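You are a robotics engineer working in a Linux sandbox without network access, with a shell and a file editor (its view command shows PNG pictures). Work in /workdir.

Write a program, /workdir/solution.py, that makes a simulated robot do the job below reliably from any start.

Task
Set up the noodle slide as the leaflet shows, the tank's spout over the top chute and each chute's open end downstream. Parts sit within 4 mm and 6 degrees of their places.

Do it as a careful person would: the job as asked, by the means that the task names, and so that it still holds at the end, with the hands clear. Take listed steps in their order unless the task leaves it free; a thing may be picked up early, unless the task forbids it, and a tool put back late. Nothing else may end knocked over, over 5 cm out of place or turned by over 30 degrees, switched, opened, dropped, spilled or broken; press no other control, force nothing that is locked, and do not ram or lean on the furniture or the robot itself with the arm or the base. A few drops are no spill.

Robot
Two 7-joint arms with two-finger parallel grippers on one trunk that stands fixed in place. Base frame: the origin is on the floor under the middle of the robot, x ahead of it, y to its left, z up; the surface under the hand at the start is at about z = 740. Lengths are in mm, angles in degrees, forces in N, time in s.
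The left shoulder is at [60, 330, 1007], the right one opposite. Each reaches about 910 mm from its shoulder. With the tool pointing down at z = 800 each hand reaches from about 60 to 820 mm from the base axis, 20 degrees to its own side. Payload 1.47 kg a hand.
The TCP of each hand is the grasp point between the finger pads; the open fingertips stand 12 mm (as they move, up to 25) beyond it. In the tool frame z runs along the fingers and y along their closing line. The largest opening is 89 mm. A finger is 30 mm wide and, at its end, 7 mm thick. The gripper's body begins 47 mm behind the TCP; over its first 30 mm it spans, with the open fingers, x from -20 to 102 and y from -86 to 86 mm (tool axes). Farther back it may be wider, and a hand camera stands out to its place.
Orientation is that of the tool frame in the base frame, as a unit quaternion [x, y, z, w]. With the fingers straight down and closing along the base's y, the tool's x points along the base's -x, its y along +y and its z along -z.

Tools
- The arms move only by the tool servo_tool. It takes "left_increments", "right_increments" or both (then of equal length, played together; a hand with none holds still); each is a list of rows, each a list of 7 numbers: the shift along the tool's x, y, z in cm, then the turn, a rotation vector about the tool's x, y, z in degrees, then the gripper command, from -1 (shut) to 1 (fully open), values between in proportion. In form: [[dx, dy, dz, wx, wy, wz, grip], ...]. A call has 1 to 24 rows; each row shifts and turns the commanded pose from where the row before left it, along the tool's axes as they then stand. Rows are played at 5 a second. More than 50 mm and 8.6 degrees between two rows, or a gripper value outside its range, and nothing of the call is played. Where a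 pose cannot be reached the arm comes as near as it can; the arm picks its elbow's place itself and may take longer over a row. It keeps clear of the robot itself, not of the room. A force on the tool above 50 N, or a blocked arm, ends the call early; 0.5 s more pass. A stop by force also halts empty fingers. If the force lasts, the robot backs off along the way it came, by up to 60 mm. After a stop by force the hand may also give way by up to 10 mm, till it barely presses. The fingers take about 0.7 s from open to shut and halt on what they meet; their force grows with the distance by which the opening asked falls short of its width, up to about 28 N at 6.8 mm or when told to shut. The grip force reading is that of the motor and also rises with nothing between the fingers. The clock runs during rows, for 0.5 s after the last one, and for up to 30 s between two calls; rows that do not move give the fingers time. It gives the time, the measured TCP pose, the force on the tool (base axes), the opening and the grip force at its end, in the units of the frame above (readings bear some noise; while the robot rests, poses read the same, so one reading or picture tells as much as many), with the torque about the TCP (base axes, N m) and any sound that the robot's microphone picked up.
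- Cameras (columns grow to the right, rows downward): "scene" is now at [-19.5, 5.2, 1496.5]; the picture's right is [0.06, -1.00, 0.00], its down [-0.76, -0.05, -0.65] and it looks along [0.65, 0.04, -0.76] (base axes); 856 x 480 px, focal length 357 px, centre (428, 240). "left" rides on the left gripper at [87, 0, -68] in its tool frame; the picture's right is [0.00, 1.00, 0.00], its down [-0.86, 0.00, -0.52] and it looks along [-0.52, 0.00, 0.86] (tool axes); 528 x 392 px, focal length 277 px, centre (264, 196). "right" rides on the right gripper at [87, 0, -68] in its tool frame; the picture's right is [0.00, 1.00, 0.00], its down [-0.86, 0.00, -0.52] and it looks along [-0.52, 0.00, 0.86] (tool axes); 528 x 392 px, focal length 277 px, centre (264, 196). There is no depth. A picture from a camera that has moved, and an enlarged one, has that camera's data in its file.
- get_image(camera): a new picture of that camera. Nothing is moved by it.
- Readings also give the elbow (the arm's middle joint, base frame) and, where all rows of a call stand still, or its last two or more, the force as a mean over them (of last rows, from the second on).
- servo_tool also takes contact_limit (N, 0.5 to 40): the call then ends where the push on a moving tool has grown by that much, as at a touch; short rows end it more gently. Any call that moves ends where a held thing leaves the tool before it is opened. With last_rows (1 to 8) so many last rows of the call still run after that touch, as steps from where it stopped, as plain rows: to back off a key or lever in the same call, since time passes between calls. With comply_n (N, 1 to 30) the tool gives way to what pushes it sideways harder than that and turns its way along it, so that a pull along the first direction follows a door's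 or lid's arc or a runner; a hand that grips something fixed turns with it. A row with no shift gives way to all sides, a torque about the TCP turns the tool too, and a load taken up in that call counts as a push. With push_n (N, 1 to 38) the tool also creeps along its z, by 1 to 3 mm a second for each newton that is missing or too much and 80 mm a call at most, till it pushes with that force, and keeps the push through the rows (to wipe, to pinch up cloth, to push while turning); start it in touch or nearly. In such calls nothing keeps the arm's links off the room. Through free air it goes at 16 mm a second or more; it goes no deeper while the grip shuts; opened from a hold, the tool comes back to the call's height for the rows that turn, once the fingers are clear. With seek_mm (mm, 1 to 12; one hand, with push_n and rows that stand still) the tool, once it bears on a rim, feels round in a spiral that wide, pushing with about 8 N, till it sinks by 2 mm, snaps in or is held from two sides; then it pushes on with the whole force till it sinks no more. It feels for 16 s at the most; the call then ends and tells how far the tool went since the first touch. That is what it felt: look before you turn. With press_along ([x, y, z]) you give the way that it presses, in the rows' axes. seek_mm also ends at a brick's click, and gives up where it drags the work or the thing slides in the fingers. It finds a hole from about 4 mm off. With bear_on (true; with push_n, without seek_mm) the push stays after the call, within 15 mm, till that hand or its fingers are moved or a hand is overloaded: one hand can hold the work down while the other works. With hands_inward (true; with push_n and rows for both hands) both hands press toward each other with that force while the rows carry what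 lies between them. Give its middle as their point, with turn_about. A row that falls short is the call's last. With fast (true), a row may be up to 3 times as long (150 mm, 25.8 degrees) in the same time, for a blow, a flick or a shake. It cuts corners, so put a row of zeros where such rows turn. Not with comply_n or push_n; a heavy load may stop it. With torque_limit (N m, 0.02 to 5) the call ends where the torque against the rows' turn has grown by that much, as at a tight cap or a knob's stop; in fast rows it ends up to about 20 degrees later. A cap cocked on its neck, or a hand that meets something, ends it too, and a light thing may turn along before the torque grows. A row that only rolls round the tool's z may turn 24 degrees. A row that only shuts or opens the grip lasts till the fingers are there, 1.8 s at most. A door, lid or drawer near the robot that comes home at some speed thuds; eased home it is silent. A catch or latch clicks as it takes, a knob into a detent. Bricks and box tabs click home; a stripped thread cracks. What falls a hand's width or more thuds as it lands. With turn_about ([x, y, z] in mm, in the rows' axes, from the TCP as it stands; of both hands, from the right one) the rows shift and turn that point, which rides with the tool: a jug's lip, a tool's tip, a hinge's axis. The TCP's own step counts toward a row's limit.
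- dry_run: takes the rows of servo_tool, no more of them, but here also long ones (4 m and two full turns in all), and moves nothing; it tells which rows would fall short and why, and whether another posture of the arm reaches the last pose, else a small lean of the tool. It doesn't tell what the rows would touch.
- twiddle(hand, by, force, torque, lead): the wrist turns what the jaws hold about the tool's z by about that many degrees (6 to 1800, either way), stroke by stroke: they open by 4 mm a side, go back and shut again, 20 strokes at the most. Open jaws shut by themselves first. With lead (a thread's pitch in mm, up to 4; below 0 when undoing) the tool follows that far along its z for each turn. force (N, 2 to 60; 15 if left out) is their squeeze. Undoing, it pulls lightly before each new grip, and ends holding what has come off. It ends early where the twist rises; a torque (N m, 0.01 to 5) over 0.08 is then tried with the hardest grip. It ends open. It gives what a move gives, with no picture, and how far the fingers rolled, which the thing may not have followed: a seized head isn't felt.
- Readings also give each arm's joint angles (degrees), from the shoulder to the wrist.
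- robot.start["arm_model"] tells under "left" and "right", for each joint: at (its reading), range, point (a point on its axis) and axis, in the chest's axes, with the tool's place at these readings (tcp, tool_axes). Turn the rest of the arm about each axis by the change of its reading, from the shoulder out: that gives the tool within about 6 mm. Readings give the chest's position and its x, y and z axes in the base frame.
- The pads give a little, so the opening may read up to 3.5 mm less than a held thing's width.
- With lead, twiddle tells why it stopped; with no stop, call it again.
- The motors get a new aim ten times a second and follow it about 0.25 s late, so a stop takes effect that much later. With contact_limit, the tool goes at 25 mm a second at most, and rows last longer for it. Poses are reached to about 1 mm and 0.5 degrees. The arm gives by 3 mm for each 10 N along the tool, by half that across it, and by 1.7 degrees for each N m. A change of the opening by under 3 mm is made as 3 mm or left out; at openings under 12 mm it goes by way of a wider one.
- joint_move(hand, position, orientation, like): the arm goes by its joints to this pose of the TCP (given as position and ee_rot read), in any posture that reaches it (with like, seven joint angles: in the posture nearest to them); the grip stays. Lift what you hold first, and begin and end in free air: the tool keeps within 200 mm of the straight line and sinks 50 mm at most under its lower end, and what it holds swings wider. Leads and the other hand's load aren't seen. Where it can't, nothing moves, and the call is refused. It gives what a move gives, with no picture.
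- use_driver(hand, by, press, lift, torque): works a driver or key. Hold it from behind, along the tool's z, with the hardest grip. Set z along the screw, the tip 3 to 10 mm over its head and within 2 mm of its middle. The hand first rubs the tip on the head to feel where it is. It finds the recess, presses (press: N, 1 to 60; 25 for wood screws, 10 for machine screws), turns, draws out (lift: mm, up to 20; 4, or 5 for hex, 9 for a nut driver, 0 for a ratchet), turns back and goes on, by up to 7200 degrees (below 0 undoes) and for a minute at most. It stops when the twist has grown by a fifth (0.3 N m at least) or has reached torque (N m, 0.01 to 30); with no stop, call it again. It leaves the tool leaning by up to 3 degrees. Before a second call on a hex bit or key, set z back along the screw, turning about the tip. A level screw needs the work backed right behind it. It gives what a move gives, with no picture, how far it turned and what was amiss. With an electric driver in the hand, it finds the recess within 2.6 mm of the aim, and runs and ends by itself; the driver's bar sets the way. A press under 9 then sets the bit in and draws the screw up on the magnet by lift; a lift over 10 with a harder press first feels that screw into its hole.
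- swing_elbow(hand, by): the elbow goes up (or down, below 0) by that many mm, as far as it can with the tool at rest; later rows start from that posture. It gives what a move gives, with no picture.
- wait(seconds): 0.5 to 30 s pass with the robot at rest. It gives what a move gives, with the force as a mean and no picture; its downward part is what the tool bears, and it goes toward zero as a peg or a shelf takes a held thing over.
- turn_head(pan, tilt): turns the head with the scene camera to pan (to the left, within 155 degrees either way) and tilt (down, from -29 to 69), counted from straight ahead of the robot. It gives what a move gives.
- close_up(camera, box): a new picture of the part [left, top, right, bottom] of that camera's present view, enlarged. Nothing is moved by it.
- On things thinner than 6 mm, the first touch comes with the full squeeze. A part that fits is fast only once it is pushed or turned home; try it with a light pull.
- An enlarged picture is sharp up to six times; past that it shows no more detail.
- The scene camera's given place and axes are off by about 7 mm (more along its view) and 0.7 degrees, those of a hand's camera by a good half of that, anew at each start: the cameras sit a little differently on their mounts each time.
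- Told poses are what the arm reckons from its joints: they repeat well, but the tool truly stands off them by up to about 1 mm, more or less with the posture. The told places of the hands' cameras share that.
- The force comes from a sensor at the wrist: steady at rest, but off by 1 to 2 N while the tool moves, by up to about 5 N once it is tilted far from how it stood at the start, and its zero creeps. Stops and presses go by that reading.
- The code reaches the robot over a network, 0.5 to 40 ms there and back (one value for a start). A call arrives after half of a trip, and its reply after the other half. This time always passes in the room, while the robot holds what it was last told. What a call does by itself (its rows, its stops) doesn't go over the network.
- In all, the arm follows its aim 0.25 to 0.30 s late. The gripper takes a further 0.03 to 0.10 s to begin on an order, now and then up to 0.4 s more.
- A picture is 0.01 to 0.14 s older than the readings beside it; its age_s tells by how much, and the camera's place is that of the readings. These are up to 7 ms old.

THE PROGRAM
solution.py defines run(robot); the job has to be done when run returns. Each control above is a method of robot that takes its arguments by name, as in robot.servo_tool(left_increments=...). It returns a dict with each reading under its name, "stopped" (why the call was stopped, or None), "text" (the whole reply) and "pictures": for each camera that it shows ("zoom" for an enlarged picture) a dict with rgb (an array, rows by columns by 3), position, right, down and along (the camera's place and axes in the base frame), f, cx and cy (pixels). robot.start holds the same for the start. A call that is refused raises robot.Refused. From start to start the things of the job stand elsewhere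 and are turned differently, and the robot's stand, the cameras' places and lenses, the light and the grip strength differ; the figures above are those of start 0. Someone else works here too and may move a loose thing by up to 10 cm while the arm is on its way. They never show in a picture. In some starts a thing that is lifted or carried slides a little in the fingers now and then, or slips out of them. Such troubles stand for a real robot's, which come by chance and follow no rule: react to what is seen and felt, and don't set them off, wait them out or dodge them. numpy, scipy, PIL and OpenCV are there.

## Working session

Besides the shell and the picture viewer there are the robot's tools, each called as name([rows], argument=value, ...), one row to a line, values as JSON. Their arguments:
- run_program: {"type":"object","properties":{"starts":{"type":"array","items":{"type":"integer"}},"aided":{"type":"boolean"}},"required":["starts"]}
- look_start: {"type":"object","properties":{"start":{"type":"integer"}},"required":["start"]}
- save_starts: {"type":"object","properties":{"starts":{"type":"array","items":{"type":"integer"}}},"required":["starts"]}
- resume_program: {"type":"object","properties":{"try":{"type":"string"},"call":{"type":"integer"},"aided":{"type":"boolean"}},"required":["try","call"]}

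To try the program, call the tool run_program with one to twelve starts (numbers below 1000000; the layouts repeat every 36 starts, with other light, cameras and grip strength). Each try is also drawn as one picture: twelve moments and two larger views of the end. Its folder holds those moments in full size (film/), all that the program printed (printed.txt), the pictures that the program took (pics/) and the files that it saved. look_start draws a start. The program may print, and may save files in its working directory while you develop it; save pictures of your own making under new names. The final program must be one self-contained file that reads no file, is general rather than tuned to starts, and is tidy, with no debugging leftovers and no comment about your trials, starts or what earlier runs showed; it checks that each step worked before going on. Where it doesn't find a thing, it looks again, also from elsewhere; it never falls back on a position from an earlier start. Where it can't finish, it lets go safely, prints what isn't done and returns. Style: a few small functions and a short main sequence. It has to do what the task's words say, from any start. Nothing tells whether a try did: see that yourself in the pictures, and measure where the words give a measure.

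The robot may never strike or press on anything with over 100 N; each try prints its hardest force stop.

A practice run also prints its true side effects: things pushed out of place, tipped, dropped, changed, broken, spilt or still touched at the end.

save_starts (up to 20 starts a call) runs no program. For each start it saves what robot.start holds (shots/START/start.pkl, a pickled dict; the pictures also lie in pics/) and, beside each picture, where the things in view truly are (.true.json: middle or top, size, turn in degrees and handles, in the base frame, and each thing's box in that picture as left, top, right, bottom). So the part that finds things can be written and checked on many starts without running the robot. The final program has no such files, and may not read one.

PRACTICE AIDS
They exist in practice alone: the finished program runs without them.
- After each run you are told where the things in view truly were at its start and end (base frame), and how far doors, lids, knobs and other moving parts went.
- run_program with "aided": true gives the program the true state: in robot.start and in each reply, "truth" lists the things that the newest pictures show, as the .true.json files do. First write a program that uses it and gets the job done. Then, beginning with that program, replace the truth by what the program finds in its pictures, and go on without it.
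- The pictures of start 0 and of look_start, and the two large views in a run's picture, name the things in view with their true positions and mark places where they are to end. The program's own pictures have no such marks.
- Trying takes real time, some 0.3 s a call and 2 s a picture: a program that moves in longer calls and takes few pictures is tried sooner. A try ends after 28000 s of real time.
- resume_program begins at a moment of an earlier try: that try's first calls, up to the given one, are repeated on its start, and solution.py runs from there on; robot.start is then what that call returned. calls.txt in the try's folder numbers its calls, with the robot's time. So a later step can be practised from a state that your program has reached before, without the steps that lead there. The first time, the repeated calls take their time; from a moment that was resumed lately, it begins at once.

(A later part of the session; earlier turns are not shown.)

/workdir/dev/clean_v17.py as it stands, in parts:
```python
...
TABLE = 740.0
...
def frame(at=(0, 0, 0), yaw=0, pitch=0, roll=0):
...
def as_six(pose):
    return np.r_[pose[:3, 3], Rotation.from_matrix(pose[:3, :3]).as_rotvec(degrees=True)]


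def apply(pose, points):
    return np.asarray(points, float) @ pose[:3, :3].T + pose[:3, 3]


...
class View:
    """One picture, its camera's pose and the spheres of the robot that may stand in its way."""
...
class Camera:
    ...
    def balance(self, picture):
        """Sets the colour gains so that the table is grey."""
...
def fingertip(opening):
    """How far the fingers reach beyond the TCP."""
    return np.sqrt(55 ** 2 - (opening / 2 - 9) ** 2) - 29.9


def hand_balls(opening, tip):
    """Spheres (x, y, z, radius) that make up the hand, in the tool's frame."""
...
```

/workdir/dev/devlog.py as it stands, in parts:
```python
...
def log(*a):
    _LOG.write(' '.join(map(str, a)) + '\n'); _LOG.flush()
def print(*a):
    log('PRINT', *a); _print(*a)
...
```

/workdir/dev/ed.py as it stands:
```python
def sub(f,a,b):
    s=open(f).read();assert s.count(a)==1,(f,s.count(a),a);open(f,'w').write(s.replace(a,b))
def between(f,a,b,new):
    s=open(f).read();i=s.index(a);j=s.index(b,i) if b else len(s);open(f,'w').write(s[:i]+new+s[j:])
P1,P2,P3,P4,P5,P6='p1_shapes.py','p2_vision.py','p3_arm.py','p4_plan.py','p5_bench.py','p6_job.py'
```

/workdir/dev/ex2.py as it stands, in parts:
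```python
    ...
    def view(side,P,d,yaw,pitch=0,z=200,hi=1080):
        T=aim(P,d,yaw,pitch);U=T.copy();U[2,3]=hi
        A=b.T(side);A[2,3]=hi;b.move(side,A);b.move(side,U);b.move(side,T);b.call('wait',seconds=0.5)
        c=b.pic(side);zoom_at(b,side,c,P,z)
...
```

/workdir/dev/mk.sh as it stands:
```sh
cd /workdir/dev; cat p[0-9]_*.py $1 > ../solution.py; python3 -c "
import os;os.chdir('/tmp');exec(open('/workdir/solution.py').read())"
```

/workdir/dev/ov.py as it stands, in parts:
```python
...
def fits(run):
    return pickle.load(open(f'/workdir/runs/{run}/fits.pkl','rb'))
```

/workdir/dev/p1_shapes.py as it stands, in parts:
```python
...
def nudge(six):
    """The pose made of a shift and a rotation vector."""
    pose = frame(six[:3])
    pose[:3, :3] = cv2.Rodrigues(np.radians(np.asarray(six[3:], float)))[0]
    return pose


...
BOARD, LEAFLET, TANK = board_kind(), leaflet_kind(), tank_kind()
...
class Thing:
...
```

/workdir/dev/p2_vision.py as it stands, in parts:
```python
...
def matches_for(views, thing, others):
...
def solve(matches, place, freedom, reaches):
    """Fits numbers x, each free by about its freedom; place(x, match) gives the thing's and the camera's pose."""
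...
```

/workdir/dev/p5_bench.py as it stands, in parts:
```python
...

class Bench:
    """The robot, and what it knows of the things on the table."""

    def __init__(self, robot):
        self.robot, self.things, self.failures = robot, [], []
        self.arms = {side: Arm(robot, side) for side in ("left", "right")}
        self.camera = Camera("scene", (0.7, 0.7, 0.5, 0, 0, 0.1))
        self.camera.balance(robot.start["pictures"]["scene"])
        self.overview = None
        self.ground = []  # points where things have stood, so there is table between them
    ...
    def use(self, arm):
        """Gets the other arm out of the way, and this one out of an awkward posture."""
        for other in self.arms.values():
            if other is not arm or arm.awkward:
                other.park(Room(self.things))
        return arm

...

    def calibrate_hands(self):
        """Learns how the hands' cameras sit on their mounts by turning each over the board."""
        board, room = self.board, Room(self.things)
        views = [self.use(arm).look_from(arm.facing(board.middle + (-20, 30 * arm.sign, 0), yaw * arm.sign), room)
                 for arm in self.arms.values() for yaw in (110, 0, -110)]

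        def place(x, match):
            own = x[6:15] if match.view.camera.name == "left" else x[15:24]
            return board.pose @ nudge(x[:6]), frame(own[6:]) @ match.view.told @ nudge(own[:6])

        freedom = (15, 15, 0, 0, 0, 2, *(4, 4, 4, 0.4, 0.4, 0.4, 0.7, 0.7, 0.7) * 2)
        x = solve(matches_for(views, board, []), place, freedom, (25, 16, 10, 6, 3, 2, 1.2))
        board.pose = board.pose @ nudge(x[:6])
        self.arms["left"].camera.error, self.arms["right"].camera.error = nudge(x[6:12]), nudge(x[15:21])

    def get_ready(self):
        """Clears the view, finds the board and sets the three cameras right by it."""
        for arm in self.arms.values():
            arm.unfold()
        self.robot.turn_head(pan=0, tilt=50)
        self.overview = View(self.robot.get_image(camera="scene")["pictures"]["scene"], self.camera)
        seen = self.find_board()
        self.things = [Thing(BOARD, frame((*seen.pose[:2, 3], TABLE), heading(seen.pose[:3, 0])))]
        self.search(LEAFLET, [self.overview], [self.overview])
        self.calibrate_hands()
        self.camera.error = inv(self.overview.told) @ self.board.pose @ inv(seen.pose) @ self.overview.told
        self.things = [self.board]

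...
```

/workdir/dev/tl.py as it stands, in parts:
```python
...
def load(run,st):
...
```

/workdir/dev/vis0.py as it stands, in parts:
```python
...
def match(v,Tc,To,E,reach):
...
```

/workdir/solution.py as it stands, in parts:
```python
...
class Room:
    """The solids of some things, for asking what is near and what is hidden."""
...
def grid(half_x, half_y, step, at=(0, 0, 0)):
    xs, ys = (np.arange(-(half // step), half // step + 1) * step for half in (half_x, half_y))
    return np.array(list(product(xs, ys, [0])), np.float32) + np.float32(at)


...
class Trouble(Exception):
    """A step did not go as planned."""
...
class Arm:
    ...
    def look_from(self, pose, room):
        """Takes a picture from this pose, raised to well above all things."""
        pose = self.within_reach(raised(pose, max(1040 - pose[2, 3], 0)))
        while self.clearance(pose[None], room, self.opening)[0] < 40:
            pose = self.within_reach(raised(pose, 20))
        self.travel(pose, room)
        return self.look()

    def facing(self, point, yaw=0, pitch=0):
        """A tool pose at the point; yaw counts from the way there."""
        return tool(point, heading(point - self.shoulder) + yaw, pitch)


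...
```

```bash
cd /workdir/dev; cat t9.py | head -40; ls ../runs | tr '\n' ' '; ls ../runs/*/log.pkl | wc -l
```

```text
from tl import *
KINDS={k.name:k for k in SEARCH_ORDER}
def load3(run,lo=0,hi=99999):
    V,arms,sc=load2(run,lo,hi);S=pickle.load(open(f'/workdir/runs/{run}/states.pkl','rb'))
    for c in [sc]+[a.camera for a in arms.values()]:c.error=S[0][2][c.name][1]
    return V,arms,sc,S
def things_at(S,call):
    s=[s for s in S if s[0]<=call][-1];return [Thing(KINDS[n],p) for n,p in s[1]]
def crop(v,t,oth,half=75,draw_=True,size=300):
    c=v.project(t.middle);k=v.focal/norm(t.middle-v.pose[:3,3]);h=half*k;K=size/2/h
    M=np.array([[K,0,size/2-K*c[0]],[0,K,size/2-K*c[1]]]);im=cv2.warpAffine(v.rgb.clip(0,255).astype(np.uint8),M,(size,size),flags=cv2.INTER_CUBIC)
    if draw_:
      for m in matches_for([v],t,oth):
        for p in v.project(apply(t.pose,m.edges[:,:3])):cv2.circle(im,tuple(((M@np.r_[p,1])*16).astype(int).tolist()),16,(255,0,255),-1,cv2.LINE_AA,4)
    return im
if __name__=="__main__":
    V,arms,sc,S=load3('009_start0')
    out=[]
    for v in V:
        if S[1][0]<v.call<S[3][0] and v.truth:
            t=[t for t in v.truth if t['name']=='woven strainer']
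            if not t:continue
            t=t[0];th=Thing(STRAINER,frame(np.array(t['centre'])-(0,0,20)))
            print(v.call,v.camera.name,t['centre'],t['tilt'])
            out.append(crop(v,th,[],80,size=400))
    mont(out[:16],'/workdir/pics/m.png',4)
002_start1 003_start0 004_start0 005_start0 006_start0 008_start0 008_start1 008_start2 008_start3 008_start4 008_start5 008_start6 008_start7 008_start8 008_start9 009_start0 009_start4 010_start0 010_start1 010_start2 010_start3 010_start4 010_start5 011_start0 011_start1 011_start2 011_start3 011_start5 011_start7 012_start0 012_start10 012_start11 012_start12 012_start13 012_start2 012_start3 012_start4 012_start6 012_start7 012_start8 012_start9 013_start0 013_start1 013_start14 013_start5 013_start6 013_start9 014_start15 014_start16 014_start17 014_start18 014_start19 014_start45 015_start15 015_start16 015_start17 015_start41 015_start42 015_start45 016_start16 016_start17 016_start36 016_start39 016_start41 016_start45 016_start46 016_start55 017_start20 017_start21 017_start22 017_start23 017_start24 018_start21 66
```

```bash
cd /workdir/dev; cat > t40.py <<'E'
"calibration quality in logged runs"
import pickle,glob,sys,os,time
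exec(open('/workdir/dev/clean_v17.py').read())
np.set_printoptions(precision=1,suppress=True,linewidth=170)
def calib_views(run):
    L=pickle.load(open(run+'/log.pkl','rb'));cams={s:Camera(s,None) for s in ('left','right','scene')}
    for s in cams:cams[s].balance(L[0][2]['pictures'][s])
    views=[];sv=[]
    for name,k,r in L[1:60]:
        if name=='get_image' and k['camera']!='scene' and len(views)<6:
            p=r['pictures'][k['camera']];v=View(p,cams[k['camera']])
            toolpose=v.told@inv(frame((87,0,-68))@np.block([[np.c_[(0,1,0),(-.854,0,-.52),(-.52,0,.854)],np.zeros((3,1))],[np.array([[0,0,0,1]])]]))
            b=hand_balls(89,fingertip(89));v.balls=np.c_[apply(toolpose,b[:,:3]),b[:,3]];views.append(v)
        elif name in('get_image','close_up') and len(sv)<2: sv.append(View(list(r['pictures'].values())[0],cams['scene']))
    t=[t for t in L[0][2]['truth'] if 'board' in t['name']][0]
    return views,sv,frame((*t['centre'][:2],TABLE),t['yaw'])
if __name__=='__main__':
    out={}
    for run in sorted(glob.glob('/workdir/runs/01[2-8]_*')):
        if not os.path.exists(run+'/log.pkl'):continue
        try: views,sv,true=calib_views(run)
        except Exception as e: print(run,e);continue
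        F=pickle.load(open(run+'/fits.pkl','rb'));S=pickle.load(open(run+'/states.pkl','rb'))
        seen=[f for f in F if f['who']=='find_board'][-1]['pose']
        print(run[-11:],'seen',(seen-true)[:3,3],'cal',(S[0][1][0][1]-true)[:2,3],as_six(S[0][2]['left'][1]),as_six(S[0][2]['right'][1]))
        key=run.split('_')[-1]
        for v in views+sv: v.rgb=v.rgb.astype(np.float16)
        if key not in out: out[key]=1;pickle.dump((views,sv,true,seen),open(f'/tmp/cal_{key}.pkl','wb'))
E
python3 t40.py
```

```text
Traceback (most recent call last):
  File "/workdir/dev/t40.py", line 24, in <module>
    seen=[f for f in F if f['who']=='find_board'][-1]['pose']
         ~~~~~~~~~~~~~~~~~~~~~~~~~~~~~~~~~~~~~~~~^^^^
IndexError: list index out of range
```

```bash
cd /workdir/dev; sed -i "s/seen=\[f for f in F if f\['who'\]=='find_board'\]\[-1\]\['pose'\]/seen=[f for f in F if f['kind']=='board'][1]['pose']/" t40.py; python3 t40.py
```

```text
/012_start0 seen [ 4.5 -2.5 -6.8] cal [-0.4 -0.3] [ 3.3 -4.6 -2.9 -0.  -0.2  0. ] [ 0.2 -1.8 -6.4  0.1 -0.2  0. ]
012_start10 seen [  7.3 -12.8 -15.5] cal [-0.1  1.2] [-0.2 -1.4  0.  -0.1  0.   0.1] [ 0.7 -5.1 -4.1 -0.4  0.1 -0. ]
012_start11 seen [ 4.8  6.8 -2.1] cal [ 0.3 -0. ] [-2.7 -0.4  3.6  0.1 -0.   0.1] [-3.3 -5.  -0.   0.2  0.2 -0. ]
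012_start12 seen [8.7 3.6 1.8] cal [0.6 1.4] [ 1.4 -0.5  4.7 -0.1 -0.2  0.2] [-2.7 -2.4 -4.1 -0.1 -0.  -0.1]
012_start13 seen [-8.8  4.  -9.6] cal [-0.2  0.6] [ 0.2  1.  -2.6 -0.4 -0.2 -0.3] [ 0.1 -1.3  8.1 -0.3  0.1  0.3]
/012_start2 seen [-2.6 10.  -6.8] cal [ 0.5 -0.3] [-2.5 -2.5  2.7 -0.2 -0.3 -0.3] [-1.1 -2.6  0.2 -0.1 -0.1  0.1]
/012_start3 seen [ 2.4 12.9 -0.9] cal [0.4 1. ] [-0.7  0.8 -2.4 -0.4 -0.4  0.1] [-3.3  2.3 -3.4 -0.2 -0.3 -0.1]
/012_start4 seen [-11.2  -9.9  -3.1] cal [0.  0.9] [-2.6 -1.3  5.6  0.   0.2  0.1] [-0.7  0.4 -0.9  0.2 -0.   0.2]
/012_start6 seen [-2.4  3.9 -1.7] cal [-0.5 -0.2] [-1.  -1.4  1.  -0.3  0.1  0.2] [-4.   1.9  0.6  0.1  0.1  0.2]
/012_start7 seen [ 1.3 10.   6.6] cal [-0.1  0.1] [ 6.6  1.5 -3.2 -0.1  0.   0.2] [-0.8 -0.4  2.5  0.2  0.4  0.2]
/012_start8 seen [-0.6 15.5  1.3] cal [2.2 0.2] [ 3.   1.1  1.3  0.2  0.  -0.3] [ 2.6 -5.5 -7.6 -0.1  0.1  0.4]
/012_start9 seen [13.2 -4.2 -2.9] cal [-0.1  0.2] [-0.4  1.2  0.1  0.2 -0.1 -0.2] [ 1.9  0.8 -0.4  0.1  0.3 -0. ]
/013_start0 seen [ 5.6 -2.5 -8.3] cal [-0.4 -0.3] [ 3.1 -4.3 -3.  -0.  -0.1 -0. ] [-0.1 -2.1 -6.5  0.1 -0.1 -0. ]
/013_start1 seen [  7.5 -10.8  -2.6] cal [-0.1 -0.6] [-0.3  5.8 -1.9  0.1  0.   0.1] [-0.4 -1.2 -6.7 -0.1 -0.1  0. ]
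013_start14 seen [-1.2 -5.6  9.9] cal [0.1 0.5] [ 3.5  1.4 -7.3 -0.  -0.   0.2] [-0.3  1.1  9.1 -0.2  0.3 -0. ]
/013_start5 seen [  0.9  -7.8 -20.2] cal [-0.4 -0.1] [ 2.1 -3.1 -0.9 -0.2 -0.2 -0.5] [-0.   3.9  6.7  0.  -0.3  0.4]
/013_start6 seen [-1.2  4.  -3. ] cal [-0.5 -0.1] [-1.2 -1.6  1.  -0.3  0.2  0.1] [-4.   2.2  0.8  0.2  0.1  0.2]
/013_start9 seen [15.7 -3.7 -5.2] cal [-0.2  0.2] [-0.6  1.3 -0.   0.2 -0.1 -0.3] [ 2.2  0.7 -0.4  0.   0.3 -0.1]
014_start15 seen [8.8 6.4 2.1] cal [ 0.3 -1. ] [ -1.   -2.6 -11.4  -0.   -0.    0.5] [ 2.6  7.6  6.2 -0.4  0.4  0.1]
014_start16 seen [ 4.9 -1.4 -1.3] cal [-0.3 -0.6] [-1.6  7.7  0.9  0.1  0.3  0. ] [-0.   3.1 -0.8 -0.2 -0.2  0.2]
014_start17 seen [-17.1  11.2   2.8] cal [0.  0.1] [ 2.2  0.8 -0.2 -0.1  0.1  0.1] [-1.7  1.2  2.6  0.  -0.1  0.1]
014_start18 seen [ 7.7 -4.1  4.8] cal [ 0.1 -0.6] [ 1.5 -2.7 -1.5 -0.1  0.1  0.1] [-2.8 -0.2  5.   0.2  0.   0. ]
014_start19 seen [ -3.8  -5.3 -11.8] cal [ 1.2 -0.5] [-4.6  0.4  7.1 -0.2 -0.1 -0.2] [-4.2 -3.9 -1.2  0.2 -0.2  0. ]
014_start45 seen [ -2.3   2.9 -16.5] cal [-0.6 -1.1] [ 3.9  1.9 -2.6  0.1 -0.4 -0.3] [-1.1 -4.1  2.3  0.  -0.3 -0.3]
015_start15 seen [8.8 6.5 2.1] cal [ 0.2 -1. ] [ -1.1  -2.4 -11.2   0.   -0.    0.5] [ 2.3  7.9  6.2 -0.4  0.5  0.1]
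015_start16 seen [ 4.9 -1.3 -1.2] cal [-0.2 -0.6] [-1.5  7.3  0.9  0.1  0.3  0. ] [ 0.2  3.  -0.7 -0.2 -0.2  0.1]
015_start17 seen [-17.1  11.2   2.7] cal [ 0.1 -0.1] [ 2.3  0.9 -0.3 -0.1  0.1  0.3] [-1.5  1.1  2.7  0.  -0.2  0.3]
015_start41 seen [-4.5  9.5 -0.7] cal [ 0.4 -0.1] [-1.4 -3.3 -4.5 -0.1 -0.1  0.1] [-2.4 -1.1 -0.4  0.1  0.1  0.1]
015_start42 seen [ 7.4  2.1 -6. ] cal [ 0.7 -0.2] [ 3.4  3.7 -3.9 -0.3  0.3 -0.1] [ 1.4  1.3  6.6 -0.1 -0.2  0. ]
015_start45 seen [ -2.3   2.9 -16.6] cal [-0.6 -1. ] [ 3.7  2.2 -2.6  0.1 -0.4 -0.2] [-1.2 -4.1  2.2  0.  -0.3 -0.2]
016_start16 seen [ 4.9 -1.3 -1.2] cal [-0.2 -0.5] [-1.8  7.5  0.8  0.1  0.4 -0. ] [-0.1  3.1 -0.8 -0.2 -0.2  0.1]
016_start17 seen [-17.1  11.2   2.8] cal [-0.1 -0. ] [ 1.9  1.1 -0.4 -0.1  0.1  0.2] [-1.5  0.7  2.7 -0.  -0.2  0.2]
016_start36 seen [17.1 -2.9 -6.8] cal [-1.1  0.3] [ 1.7  2.3 -1.5  0.3 -0.2 -0.2] [-3.7  0.  -0.4  0.   0.1 -0.1]
016_start39 seen [-12.5  -8.6  14.9] cal [0.8 0.6] [-0.5  0.4  3.6  0.3 -0.2  0.2] [ 4.5 -0.5  1.7 -0.4  0.1 -0.1]
016_start41 seen [-4.4  9.5 -0.7] cal [0.3 0.1] [-1.6 -3.6 -4.6 -0.2 -0.   0.1] [-2.6 -1.5 -0.4  0.1  0.2  0. ]
016_start45 seen [ -2.2   2.9 -16.7] cal [-0.6 -1. ] [ 3.4  1.6 -2.7  0.  -0.4 -0.2] [-1.1 -4.   2.2  0.1 -0.3 -0.2]
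016_start46 seen [ 3.1 -3.3 -6.5] cal [-0.6  0.3] [-0.4 -1.8 -1.3 -0.1 -0.3 -0.1] [-0.3 -2.2 -1.1 -0.  -0.2  0.4]
016_start55 seen [ 1.2  4.7 -5.2] cal [-0.4 -0.7] [-0.1  1.4  1.9  0.1 -0.2 -0.1] [-6.4 -0.5  7.4  0.3 -0.1  0. ]
018_start21 seen [16.9 18.6  4.8] cal [ 9.  14.7] [  0.9   4.9 -23.4  -0.3  -0.2  -0. ] [  0.    6.3 -23.5  -0.4   0.2   0.3]
```

```bash
cd /workdir/dev; cat > t41.py <<'E'
from t40 import *
rng=np.random.default_rng(0)
def attempt(views,start,reaches):
    def place(x, match):
        own = x[6:15] if match.view.camera.name == "left" else x[15:24]
        return start @ nudge(x[:6]), frame(own[6:]) @ match.view.told @ nudge(own[:6])
    freedom = (15, 15, 0, 0, 0, 2, *(4, 4, 4, 0.4, 0.4, 0.4, 0.7, 0.7, 0.7) * 2)
    ms=matches_for(views,Thing(BOARD,start),[])
    x=solve(ms,place,freedom,reaches)
    return [np.mean(np.concatenate([m.fits for m in ms if m.view.camera.name==s])) for s in ('left','right')],start@nudge(x[:6]),x
for f in sorted(glob.glob('/tmp/cal_*.pkl')):
    views,sv,true,seen=pickle.load(open(f,'rb'))
    for v in views:v.rgb=v.rgb.astype(np.float32)
    t=time.time();row=[]
    for d in (0,12,12,18,18,24,24,30,40):
        st=frame(apply(frame(yaw=rng.uniform(0,360)),(d,0,0)))@true@frame(yaw=rng.normal(0,.8))
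        sh,p,x=attempt(views,st,(25,16,10,6,3,2,1.2))
        e=norm((p-true)[:2,3]);row.append('%.2f%s'%(min(sh),' ' if e<2.6 else '*'))
    print(f[9:-4].ljust(8),*row,'%.1fs'%((time.time()-t)/9))
E
python3 t41.py
```

```text
start0   0.98  0.97  0.97  0.97  0.97  0.14* 0.40* 0.17* 0.08* 0.2s
start1   0.97  0.97  0.97  0.97  0.97  0.14* 0.14* 0.08* 0.08* 0.2s
start10  0.98  0.98  0.98  0.97  0.97  0.14* 0.22* 0.16* 0.08* 0.2s
start11  0.97  0.96  0.96  0.96  0.95  0.16* 0.12* 0.09* 0.05* 0.2s
start12  0.95  0.95  0.96  0.95  0.96  0.16* 0.15* 0.11* 0.06* 0.2s
start13  0.97  0.96  0.96  0.95  0.96  0.17* 0.16* 0.16* 0.06* 0.2s
start14  0.98  0.98  0.98  0.98  0.98  0.31* 0.35* 0.15* 0.10* 0.2s
start15  0.97  0.98  0.97  0.37* 0.38* 0.37* 0.17* 0.11* 0.07* 0.2s
start16  0.96  0.96  0.96  0.96  0.95  0.15* 0.15* 0.08* 0.06* 0.2s
start17  0.97  0.96  0.96  0.96  0.95  0.16* 0.08* 0.09* 0.10* 0.2s
start18  0.95  0.95  0.95  0.95  0.95  0.16* 0.16* 0.14* 0.05* 0.2s
start19  0.96  0.95  0.96  0.38  0.96  0.34* 0.38* 0.08* 0.06* 0.2s
start2   0.97  0.97  0.97  0.96  0.97  0.11* 0.09* 0.17* 0.08* 0.2s
start21  0.97  0.96  0.96  0.96  0.97  0.13* 0.08* 0.14* 0.07* 0.2s
start3   0.96  0.95  0.96  0.36* 0.95  0.09* 0.09* 0.09* 0.07* 0.2s
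start36  0.96  0.96  0.96  0.96  0.96  0.17* 0.08* 0.10* 0.12* 0.2s
start39  0.98  0.97  0.97  0.96  0.97  0.07* 0.39* 0.16* 0.06* 0.2s
start4   0.98  0.98  0.98  0.98  0.98  0.17* 0.14* 0.09* 0.08* 0.2s
start41  0.96  0.96  0.96  0.96  0.95  0.12* 0.15* 0.16* 0.10* 0.2s
start42  0.98  0.98  0.98  0.39* 0.98  0.10* 0.38* 0.14* 0.06* 0.2s
start45  0.97  0.97  0.97  0.97  0.44* 0.11* 0.12* 0.09* 0.05* 0.2s
start46  0.97  0.97  0.97  0.97  0.97  0.07* 0.06* 0.16* 0.08* 0.2s
start5   0.96  0.95  0.96  0.95  0.95  0.16* 0.11* 0.15* 0.11* 0.2s
start55  0.95  0.95  0.96  0.94  0.95  0.35* 0.15* 0.08* 0.10* 0.2s
start6   0.98  0.98  0.97  0.97  0.97  0.09* 0.10* 0.16* 0.10* 0.2s
start7   0.98  0.98  0.98  0.98  0.37* 0.15* 0.17* 0.17* 0.06* 0.2s
start8   0.98  0.98  0.97  0.98  0.39* 0.11* 0.12* 0.08* 0.06* 0.2s
start9   0.97  0.96  0.97  0.97  0.97  0.08* 0.18* 0.16* 0.09* 0.2s
```

```bash
cd /workdir/dev; python3 - <<'E'
from ed import *
between(P5,"    def calibrate_hands(self):","    def get_ready(self):",'''    def calibrate_hands(self):
        """Learns where the board is and how the hands' cameras sit on their mounts by turning each over it."""
        board, room = self.board, Room(self.things)
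        views = [self.use(arm).look_from(arm.facing(board.middle + (-20, 30 * arm.sign, 0), yaw * arm.sign), room)
                 for arm in self.arms.values() for yaw in (110, 0, -110)]
        trials = (fit_hand_cameras(views, frame(shift) @ board.pose) for shift in grid(45, 45, 15))
        best = max(trials, key=lambda trial: trial[0].support)[0]
        seen, errors = fit_hand_cameras(views, best.pose)
        if seen.support < 0.6:
            raise Trouble("the hands' cameras do not show the board where the head's camera does")
        board.pose = seen.pose
        for side, arm in self.arms.items():
            arm.camera.error = errors[side]

''')
sub(P5,'''class Bench:
''','''def fit_hand_cameras(views, start):
    """The board, fitted from this pose on together with the error of each hand's camera."""
    def place(x, match):
        own = x[6:15] if match.view.camera.name == "left" else x[15:24]
        return start @ nudge(x[:6]), frame(own[6:]) @ match.view.told @ nudge(own[:6])

    matches = matches_for(views, Thing(BOARD, start), [])
    freedom = (15, 15, 0, 0, 0, 2, *(4, 4, 4, 0.4, 0.4, 0.4, 0.7, 0.7, 0.7) * 2)
    x = solve(matches, place, freedom, (25, 16, 10, 6, 3, 2, 1.2))
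    board = Thing(BOARD, start @ nudge(x[:6]), np.mean([m.fits.mean() for m in matches]))
    return board, {"left": nudge(x[6:12]), "right": nudge(x[15:21])}


class Bench:
''')
E
sh mk.sh; sed -n '/def fit_hand_cameras/,/^class Bench/p;/def calibrate_hands/,/def footholds/p' p5_bench.py; cat > t42.py <<'E'
import t40,pickle,glob,time,sys
from t40 import *
exec(open('/workdir/solution.py').read())
rng=np.random.default_rng(1)
for f in sorted(glob.glob('/tmp/cal_*.pkl'))[int(sys.argv[1])::2]:
    views,sv,true,seen=pickle.load(open(f,'rb'))
    for v in views:v.rgb=v.rgb.astype(np.float32)
    t=time.time()
    st=frame(apply(frame(yaw=rng.uniform(0,360)),(rng.uniform(20,55),0,0)))@true@frame(yaw=rng.normal(0,1.5))
    trials = (fit_hand_cameras(views, frame(shift) @ st) for shift in grid(45, 45, 15))
    best = max(trials, key=lambda trial: trial[0].support)[0]
    seen, errors = fit_hand_cameras(views, best.pose)
    print(f[9:-4].ljust(8),(st-true)[:2,3],'%.2f'%seen.support,(seen.pose-true)[:2,3],as_six(errors['left'])[:3],as_six(errors['right'])[:3],'%.0fs'%(time.time()-t))
E
OMP_NUM_THREADS=1 python3 t42.py 0 > /tmp/a0 & OMP_NUM_THREADS=1 python3 t42.py 1 >/tmp/a1; wait; cat /tmp/a0 /tmp/a1
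```

```text
def fit_hand_cameras(views, start):
    """The board, fitted from this pose on together with the error of each hand's camera."""
    def place(x, match):
        own = x[6:15] if match.view.camera.name == "left" else x[15:24]
        return start @ nudge(x[:6]), frame(own[6:]) @ match.view.told @ nudge(own[:6])

    matches = matches_for(views, Thing(BOARD, start), [])
    freedom = (15, 15, 0, 0, 0, 2, *(4, 4, 4, 0.4, 0.4, 0.4, 0.7, 0.7, 0.7) * 2)
    x = solve(matches, place, freedom, (25, 16, 10, 6, 3, 2, 1.2))
    board = Thing(BOARD, start @ nudge(x[:6]), np.mean([m.fits.mean() for m in matches]))
    return board, {"left": nudge(x[6:12]), "right": nudge(x[15:21])}


class Bench:
    def calibrate_hands(self):
        """Learns where the board is and how the hands' cameras sit on their mounts by turning each over it."""
        board, room = self.board, Room(self.things)
        views = [self.use(arm).look_from(arm.facing(board.middle + (-20, 30 * arm.sign, 0), yaw * arm.sign), room)
                 for arm in self.arms.values() for yaw in (110, 0, -110)]
        trials = (fit_hand_cameras(views, frame(shift) @ board.pose) for shift in grid(45, 45, 15))
        best = max(trials, key=lambda trial: trial[0].support)[0]
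        seen, errors = fit_hand_cameras(views, best.pose)
        if seen.support < 0.6:
            raise Trouble("the hands' cameras do not show the board where the head's camera does")
        board.pose = seen.pose
        for side, arm in self.arms.items():
            arm.camera.error = errors[side]

    def get_ready(self):
        """Clears the view, finds the board and sets the three cameras right by it."""
        for arm in self.arms.values():
            arm.unfold()
        self.robot.turn_head(pan=0, tilt=50)
        self.overview = View(self.robot.get_image(camera="scene")["pictures"]["scene"], self.camera)
        seen = self.find_board()
        self.things = [Thing(BOARD, frame((*seen.pose[:2, 3], TABLE), heading(seen.pose[:3, 0])))]
        self.search(LEAFLET, [self.overview], [self.overview])
        self.calibrate_hands()
        self.camera.error = inv(self.overview.told) @ self.board.pose @ inv(seen.pose) @ self.overview.told
        self.things = [self.board]

    def footholds(self, step):
start0   [-53.1  -4. ] 0.98 [-0.4 -0.3] [ 3.4 -4.5 -2.9] [ 0.1 -1.8 -6.4] 11s
start10  [29.3 -9.8] 0.98 [-0.1  1.2] [-0.1 -1.3 -0. ] [ 0.7 -5.  -4.1] 10s
start12  [ 16.1 -30.3] 0.97 [0.6 1.4] [ 1.5 -0.4  4.7] [-2.7 -2.4 -4.1] 10s
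start14  [45.7  8. ] 0.98 [0.1 0.5] [ 3.6  1.5 -7.3] [-0.3  1.2  9.1] 10s
start16  [-22.9  41.7] 0.98 [-0.3 -0.6] [-1.8  7.6  0.9] [-0.1  3.2 -0.8] 10s
start18  [-23.6   7.1] 0.97 [ 0.1 -0.6] [ 1.3 -2.8 -1.5] [-2.8 -0.2  5. ] 10s
start2   [ 8.4 27.9] 0.98 [ 0.5 -0.3] [-2.6 -2.5  2.7] [-1.2 -2.6  0.2] 10s
start3   [-7.  36.3] 0.98 [0.4 1. ] [-0.9  0.8 -2.3] [-3.3  2.4 -3.5] 10s
start39  [ 44.1 -10.8] 0.98 [0.8 0.6] [-0.8  0.4  3.7] [ 4.6 -0.5  1.7] 10s
start41  [-4.3 25.3] 0.97 [ 0.4 -0.1] [-1.4 -3.2 -4.5] [-2.4 -1.1 -0.4] 10s
start45  [31.2 27.8] 0.98 [-0.6 -1.1] [ 3.9  1.9 -2.6] [-1.2 -4.   2.2] 10s
start5   [-39.5 -34. ] 0.98 [-0.4 -0.1] [ 2.2 -3.  -0.9] [0.  4.  6.7] 10s
start6   [-35.5  -6.4] 0.99 [-0.5 -0.2] [-1.  -1.4  1. ] [-4.   2.   0.6] 10s
start8   [-31.4 -38.7] 0.99 [2.1 0.2] [3.  1.  1.3] [ 2.7 -5.4 -7.6] 10s
start1   [-53.1  -4. ] 0.98 [-0.1 -0.6] [-0.3  5.8 -1.9] [-0.3 -1.2 -6.7] 10s
start11  [29.3 -9.8] 0.98 [ 0.3 -0. ] [-2.6 -0.3  3.6] [-3.3 -5.  -0. ] 10s
start13  [ 16.1 -30.3] 0.98 [-0.2  0.6] [ 0.3  1.1 -2.6] [ 0.2 -1.3  8.1] 10s
start15  [45.7  8. ] 0.98 [ 0.3 -1. ] [ -1.3  -2.7 -11.4] [2.5 7.7 6.2] 9s
start17  [-22.9  41.7] 0.98 [0.1 0. ] [ 2.4  1.  -0.2] [-1.8  1.2  2.6] 10s
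start19  [-23.6   7.1] 0.98 [ 1.2 -0.5] [-4.9  0.3  7.1] [-4.2 -3.8 -1.2] 10s
start21  [ 8.4 27.9] 0.98 [0.2 0.2] [ 1.1 -3.7  6.2] [-0.9 -3.8  4.4] 10s
start36  [-7.  36.3] 0.98 [-1.1  0.4] [ 1.8  2.4 -1.5] [-3.8  0.1 -0.5] 10s
start4   [ 44.1 -10.8] 0.98 [0.  0.9] [-2.7 -1.2  5.6] [-0.5  0.5 -0.9] 10s
start42  [-4.3 25.3] 0.99 [ 0.7 -0.2] [ 3.5  3.8 -3.9] [1.4 1.3 6.7] 10s
start46  [31.2 27.8] 0.98 [-0.6  0.3] [-0.4 -1.8 -1.3] [-0.4 -2.2 -1.1] 10s
start55  [-39.5 -34. ] 0.97 [-0.4 -0.7] [-0.1  1.5  1.9] [-6.5 -0.4  7.4] 10s
start7   [-35.5  -6.4] 0.98 [-0.2  0.1] [ 6.7  1.4 -3.2] [-0.8 -0.4  2.5] 10s
start9   [-31.4 -38.7] 0.98 [-0.1  0.2] [-0.4  1.3  0.1] [ 1.8  0.9 -0.4] 10s
```

```bash
cd /workdir/dev; sh mk.sh devlog.py
```

```text
(no output)
```

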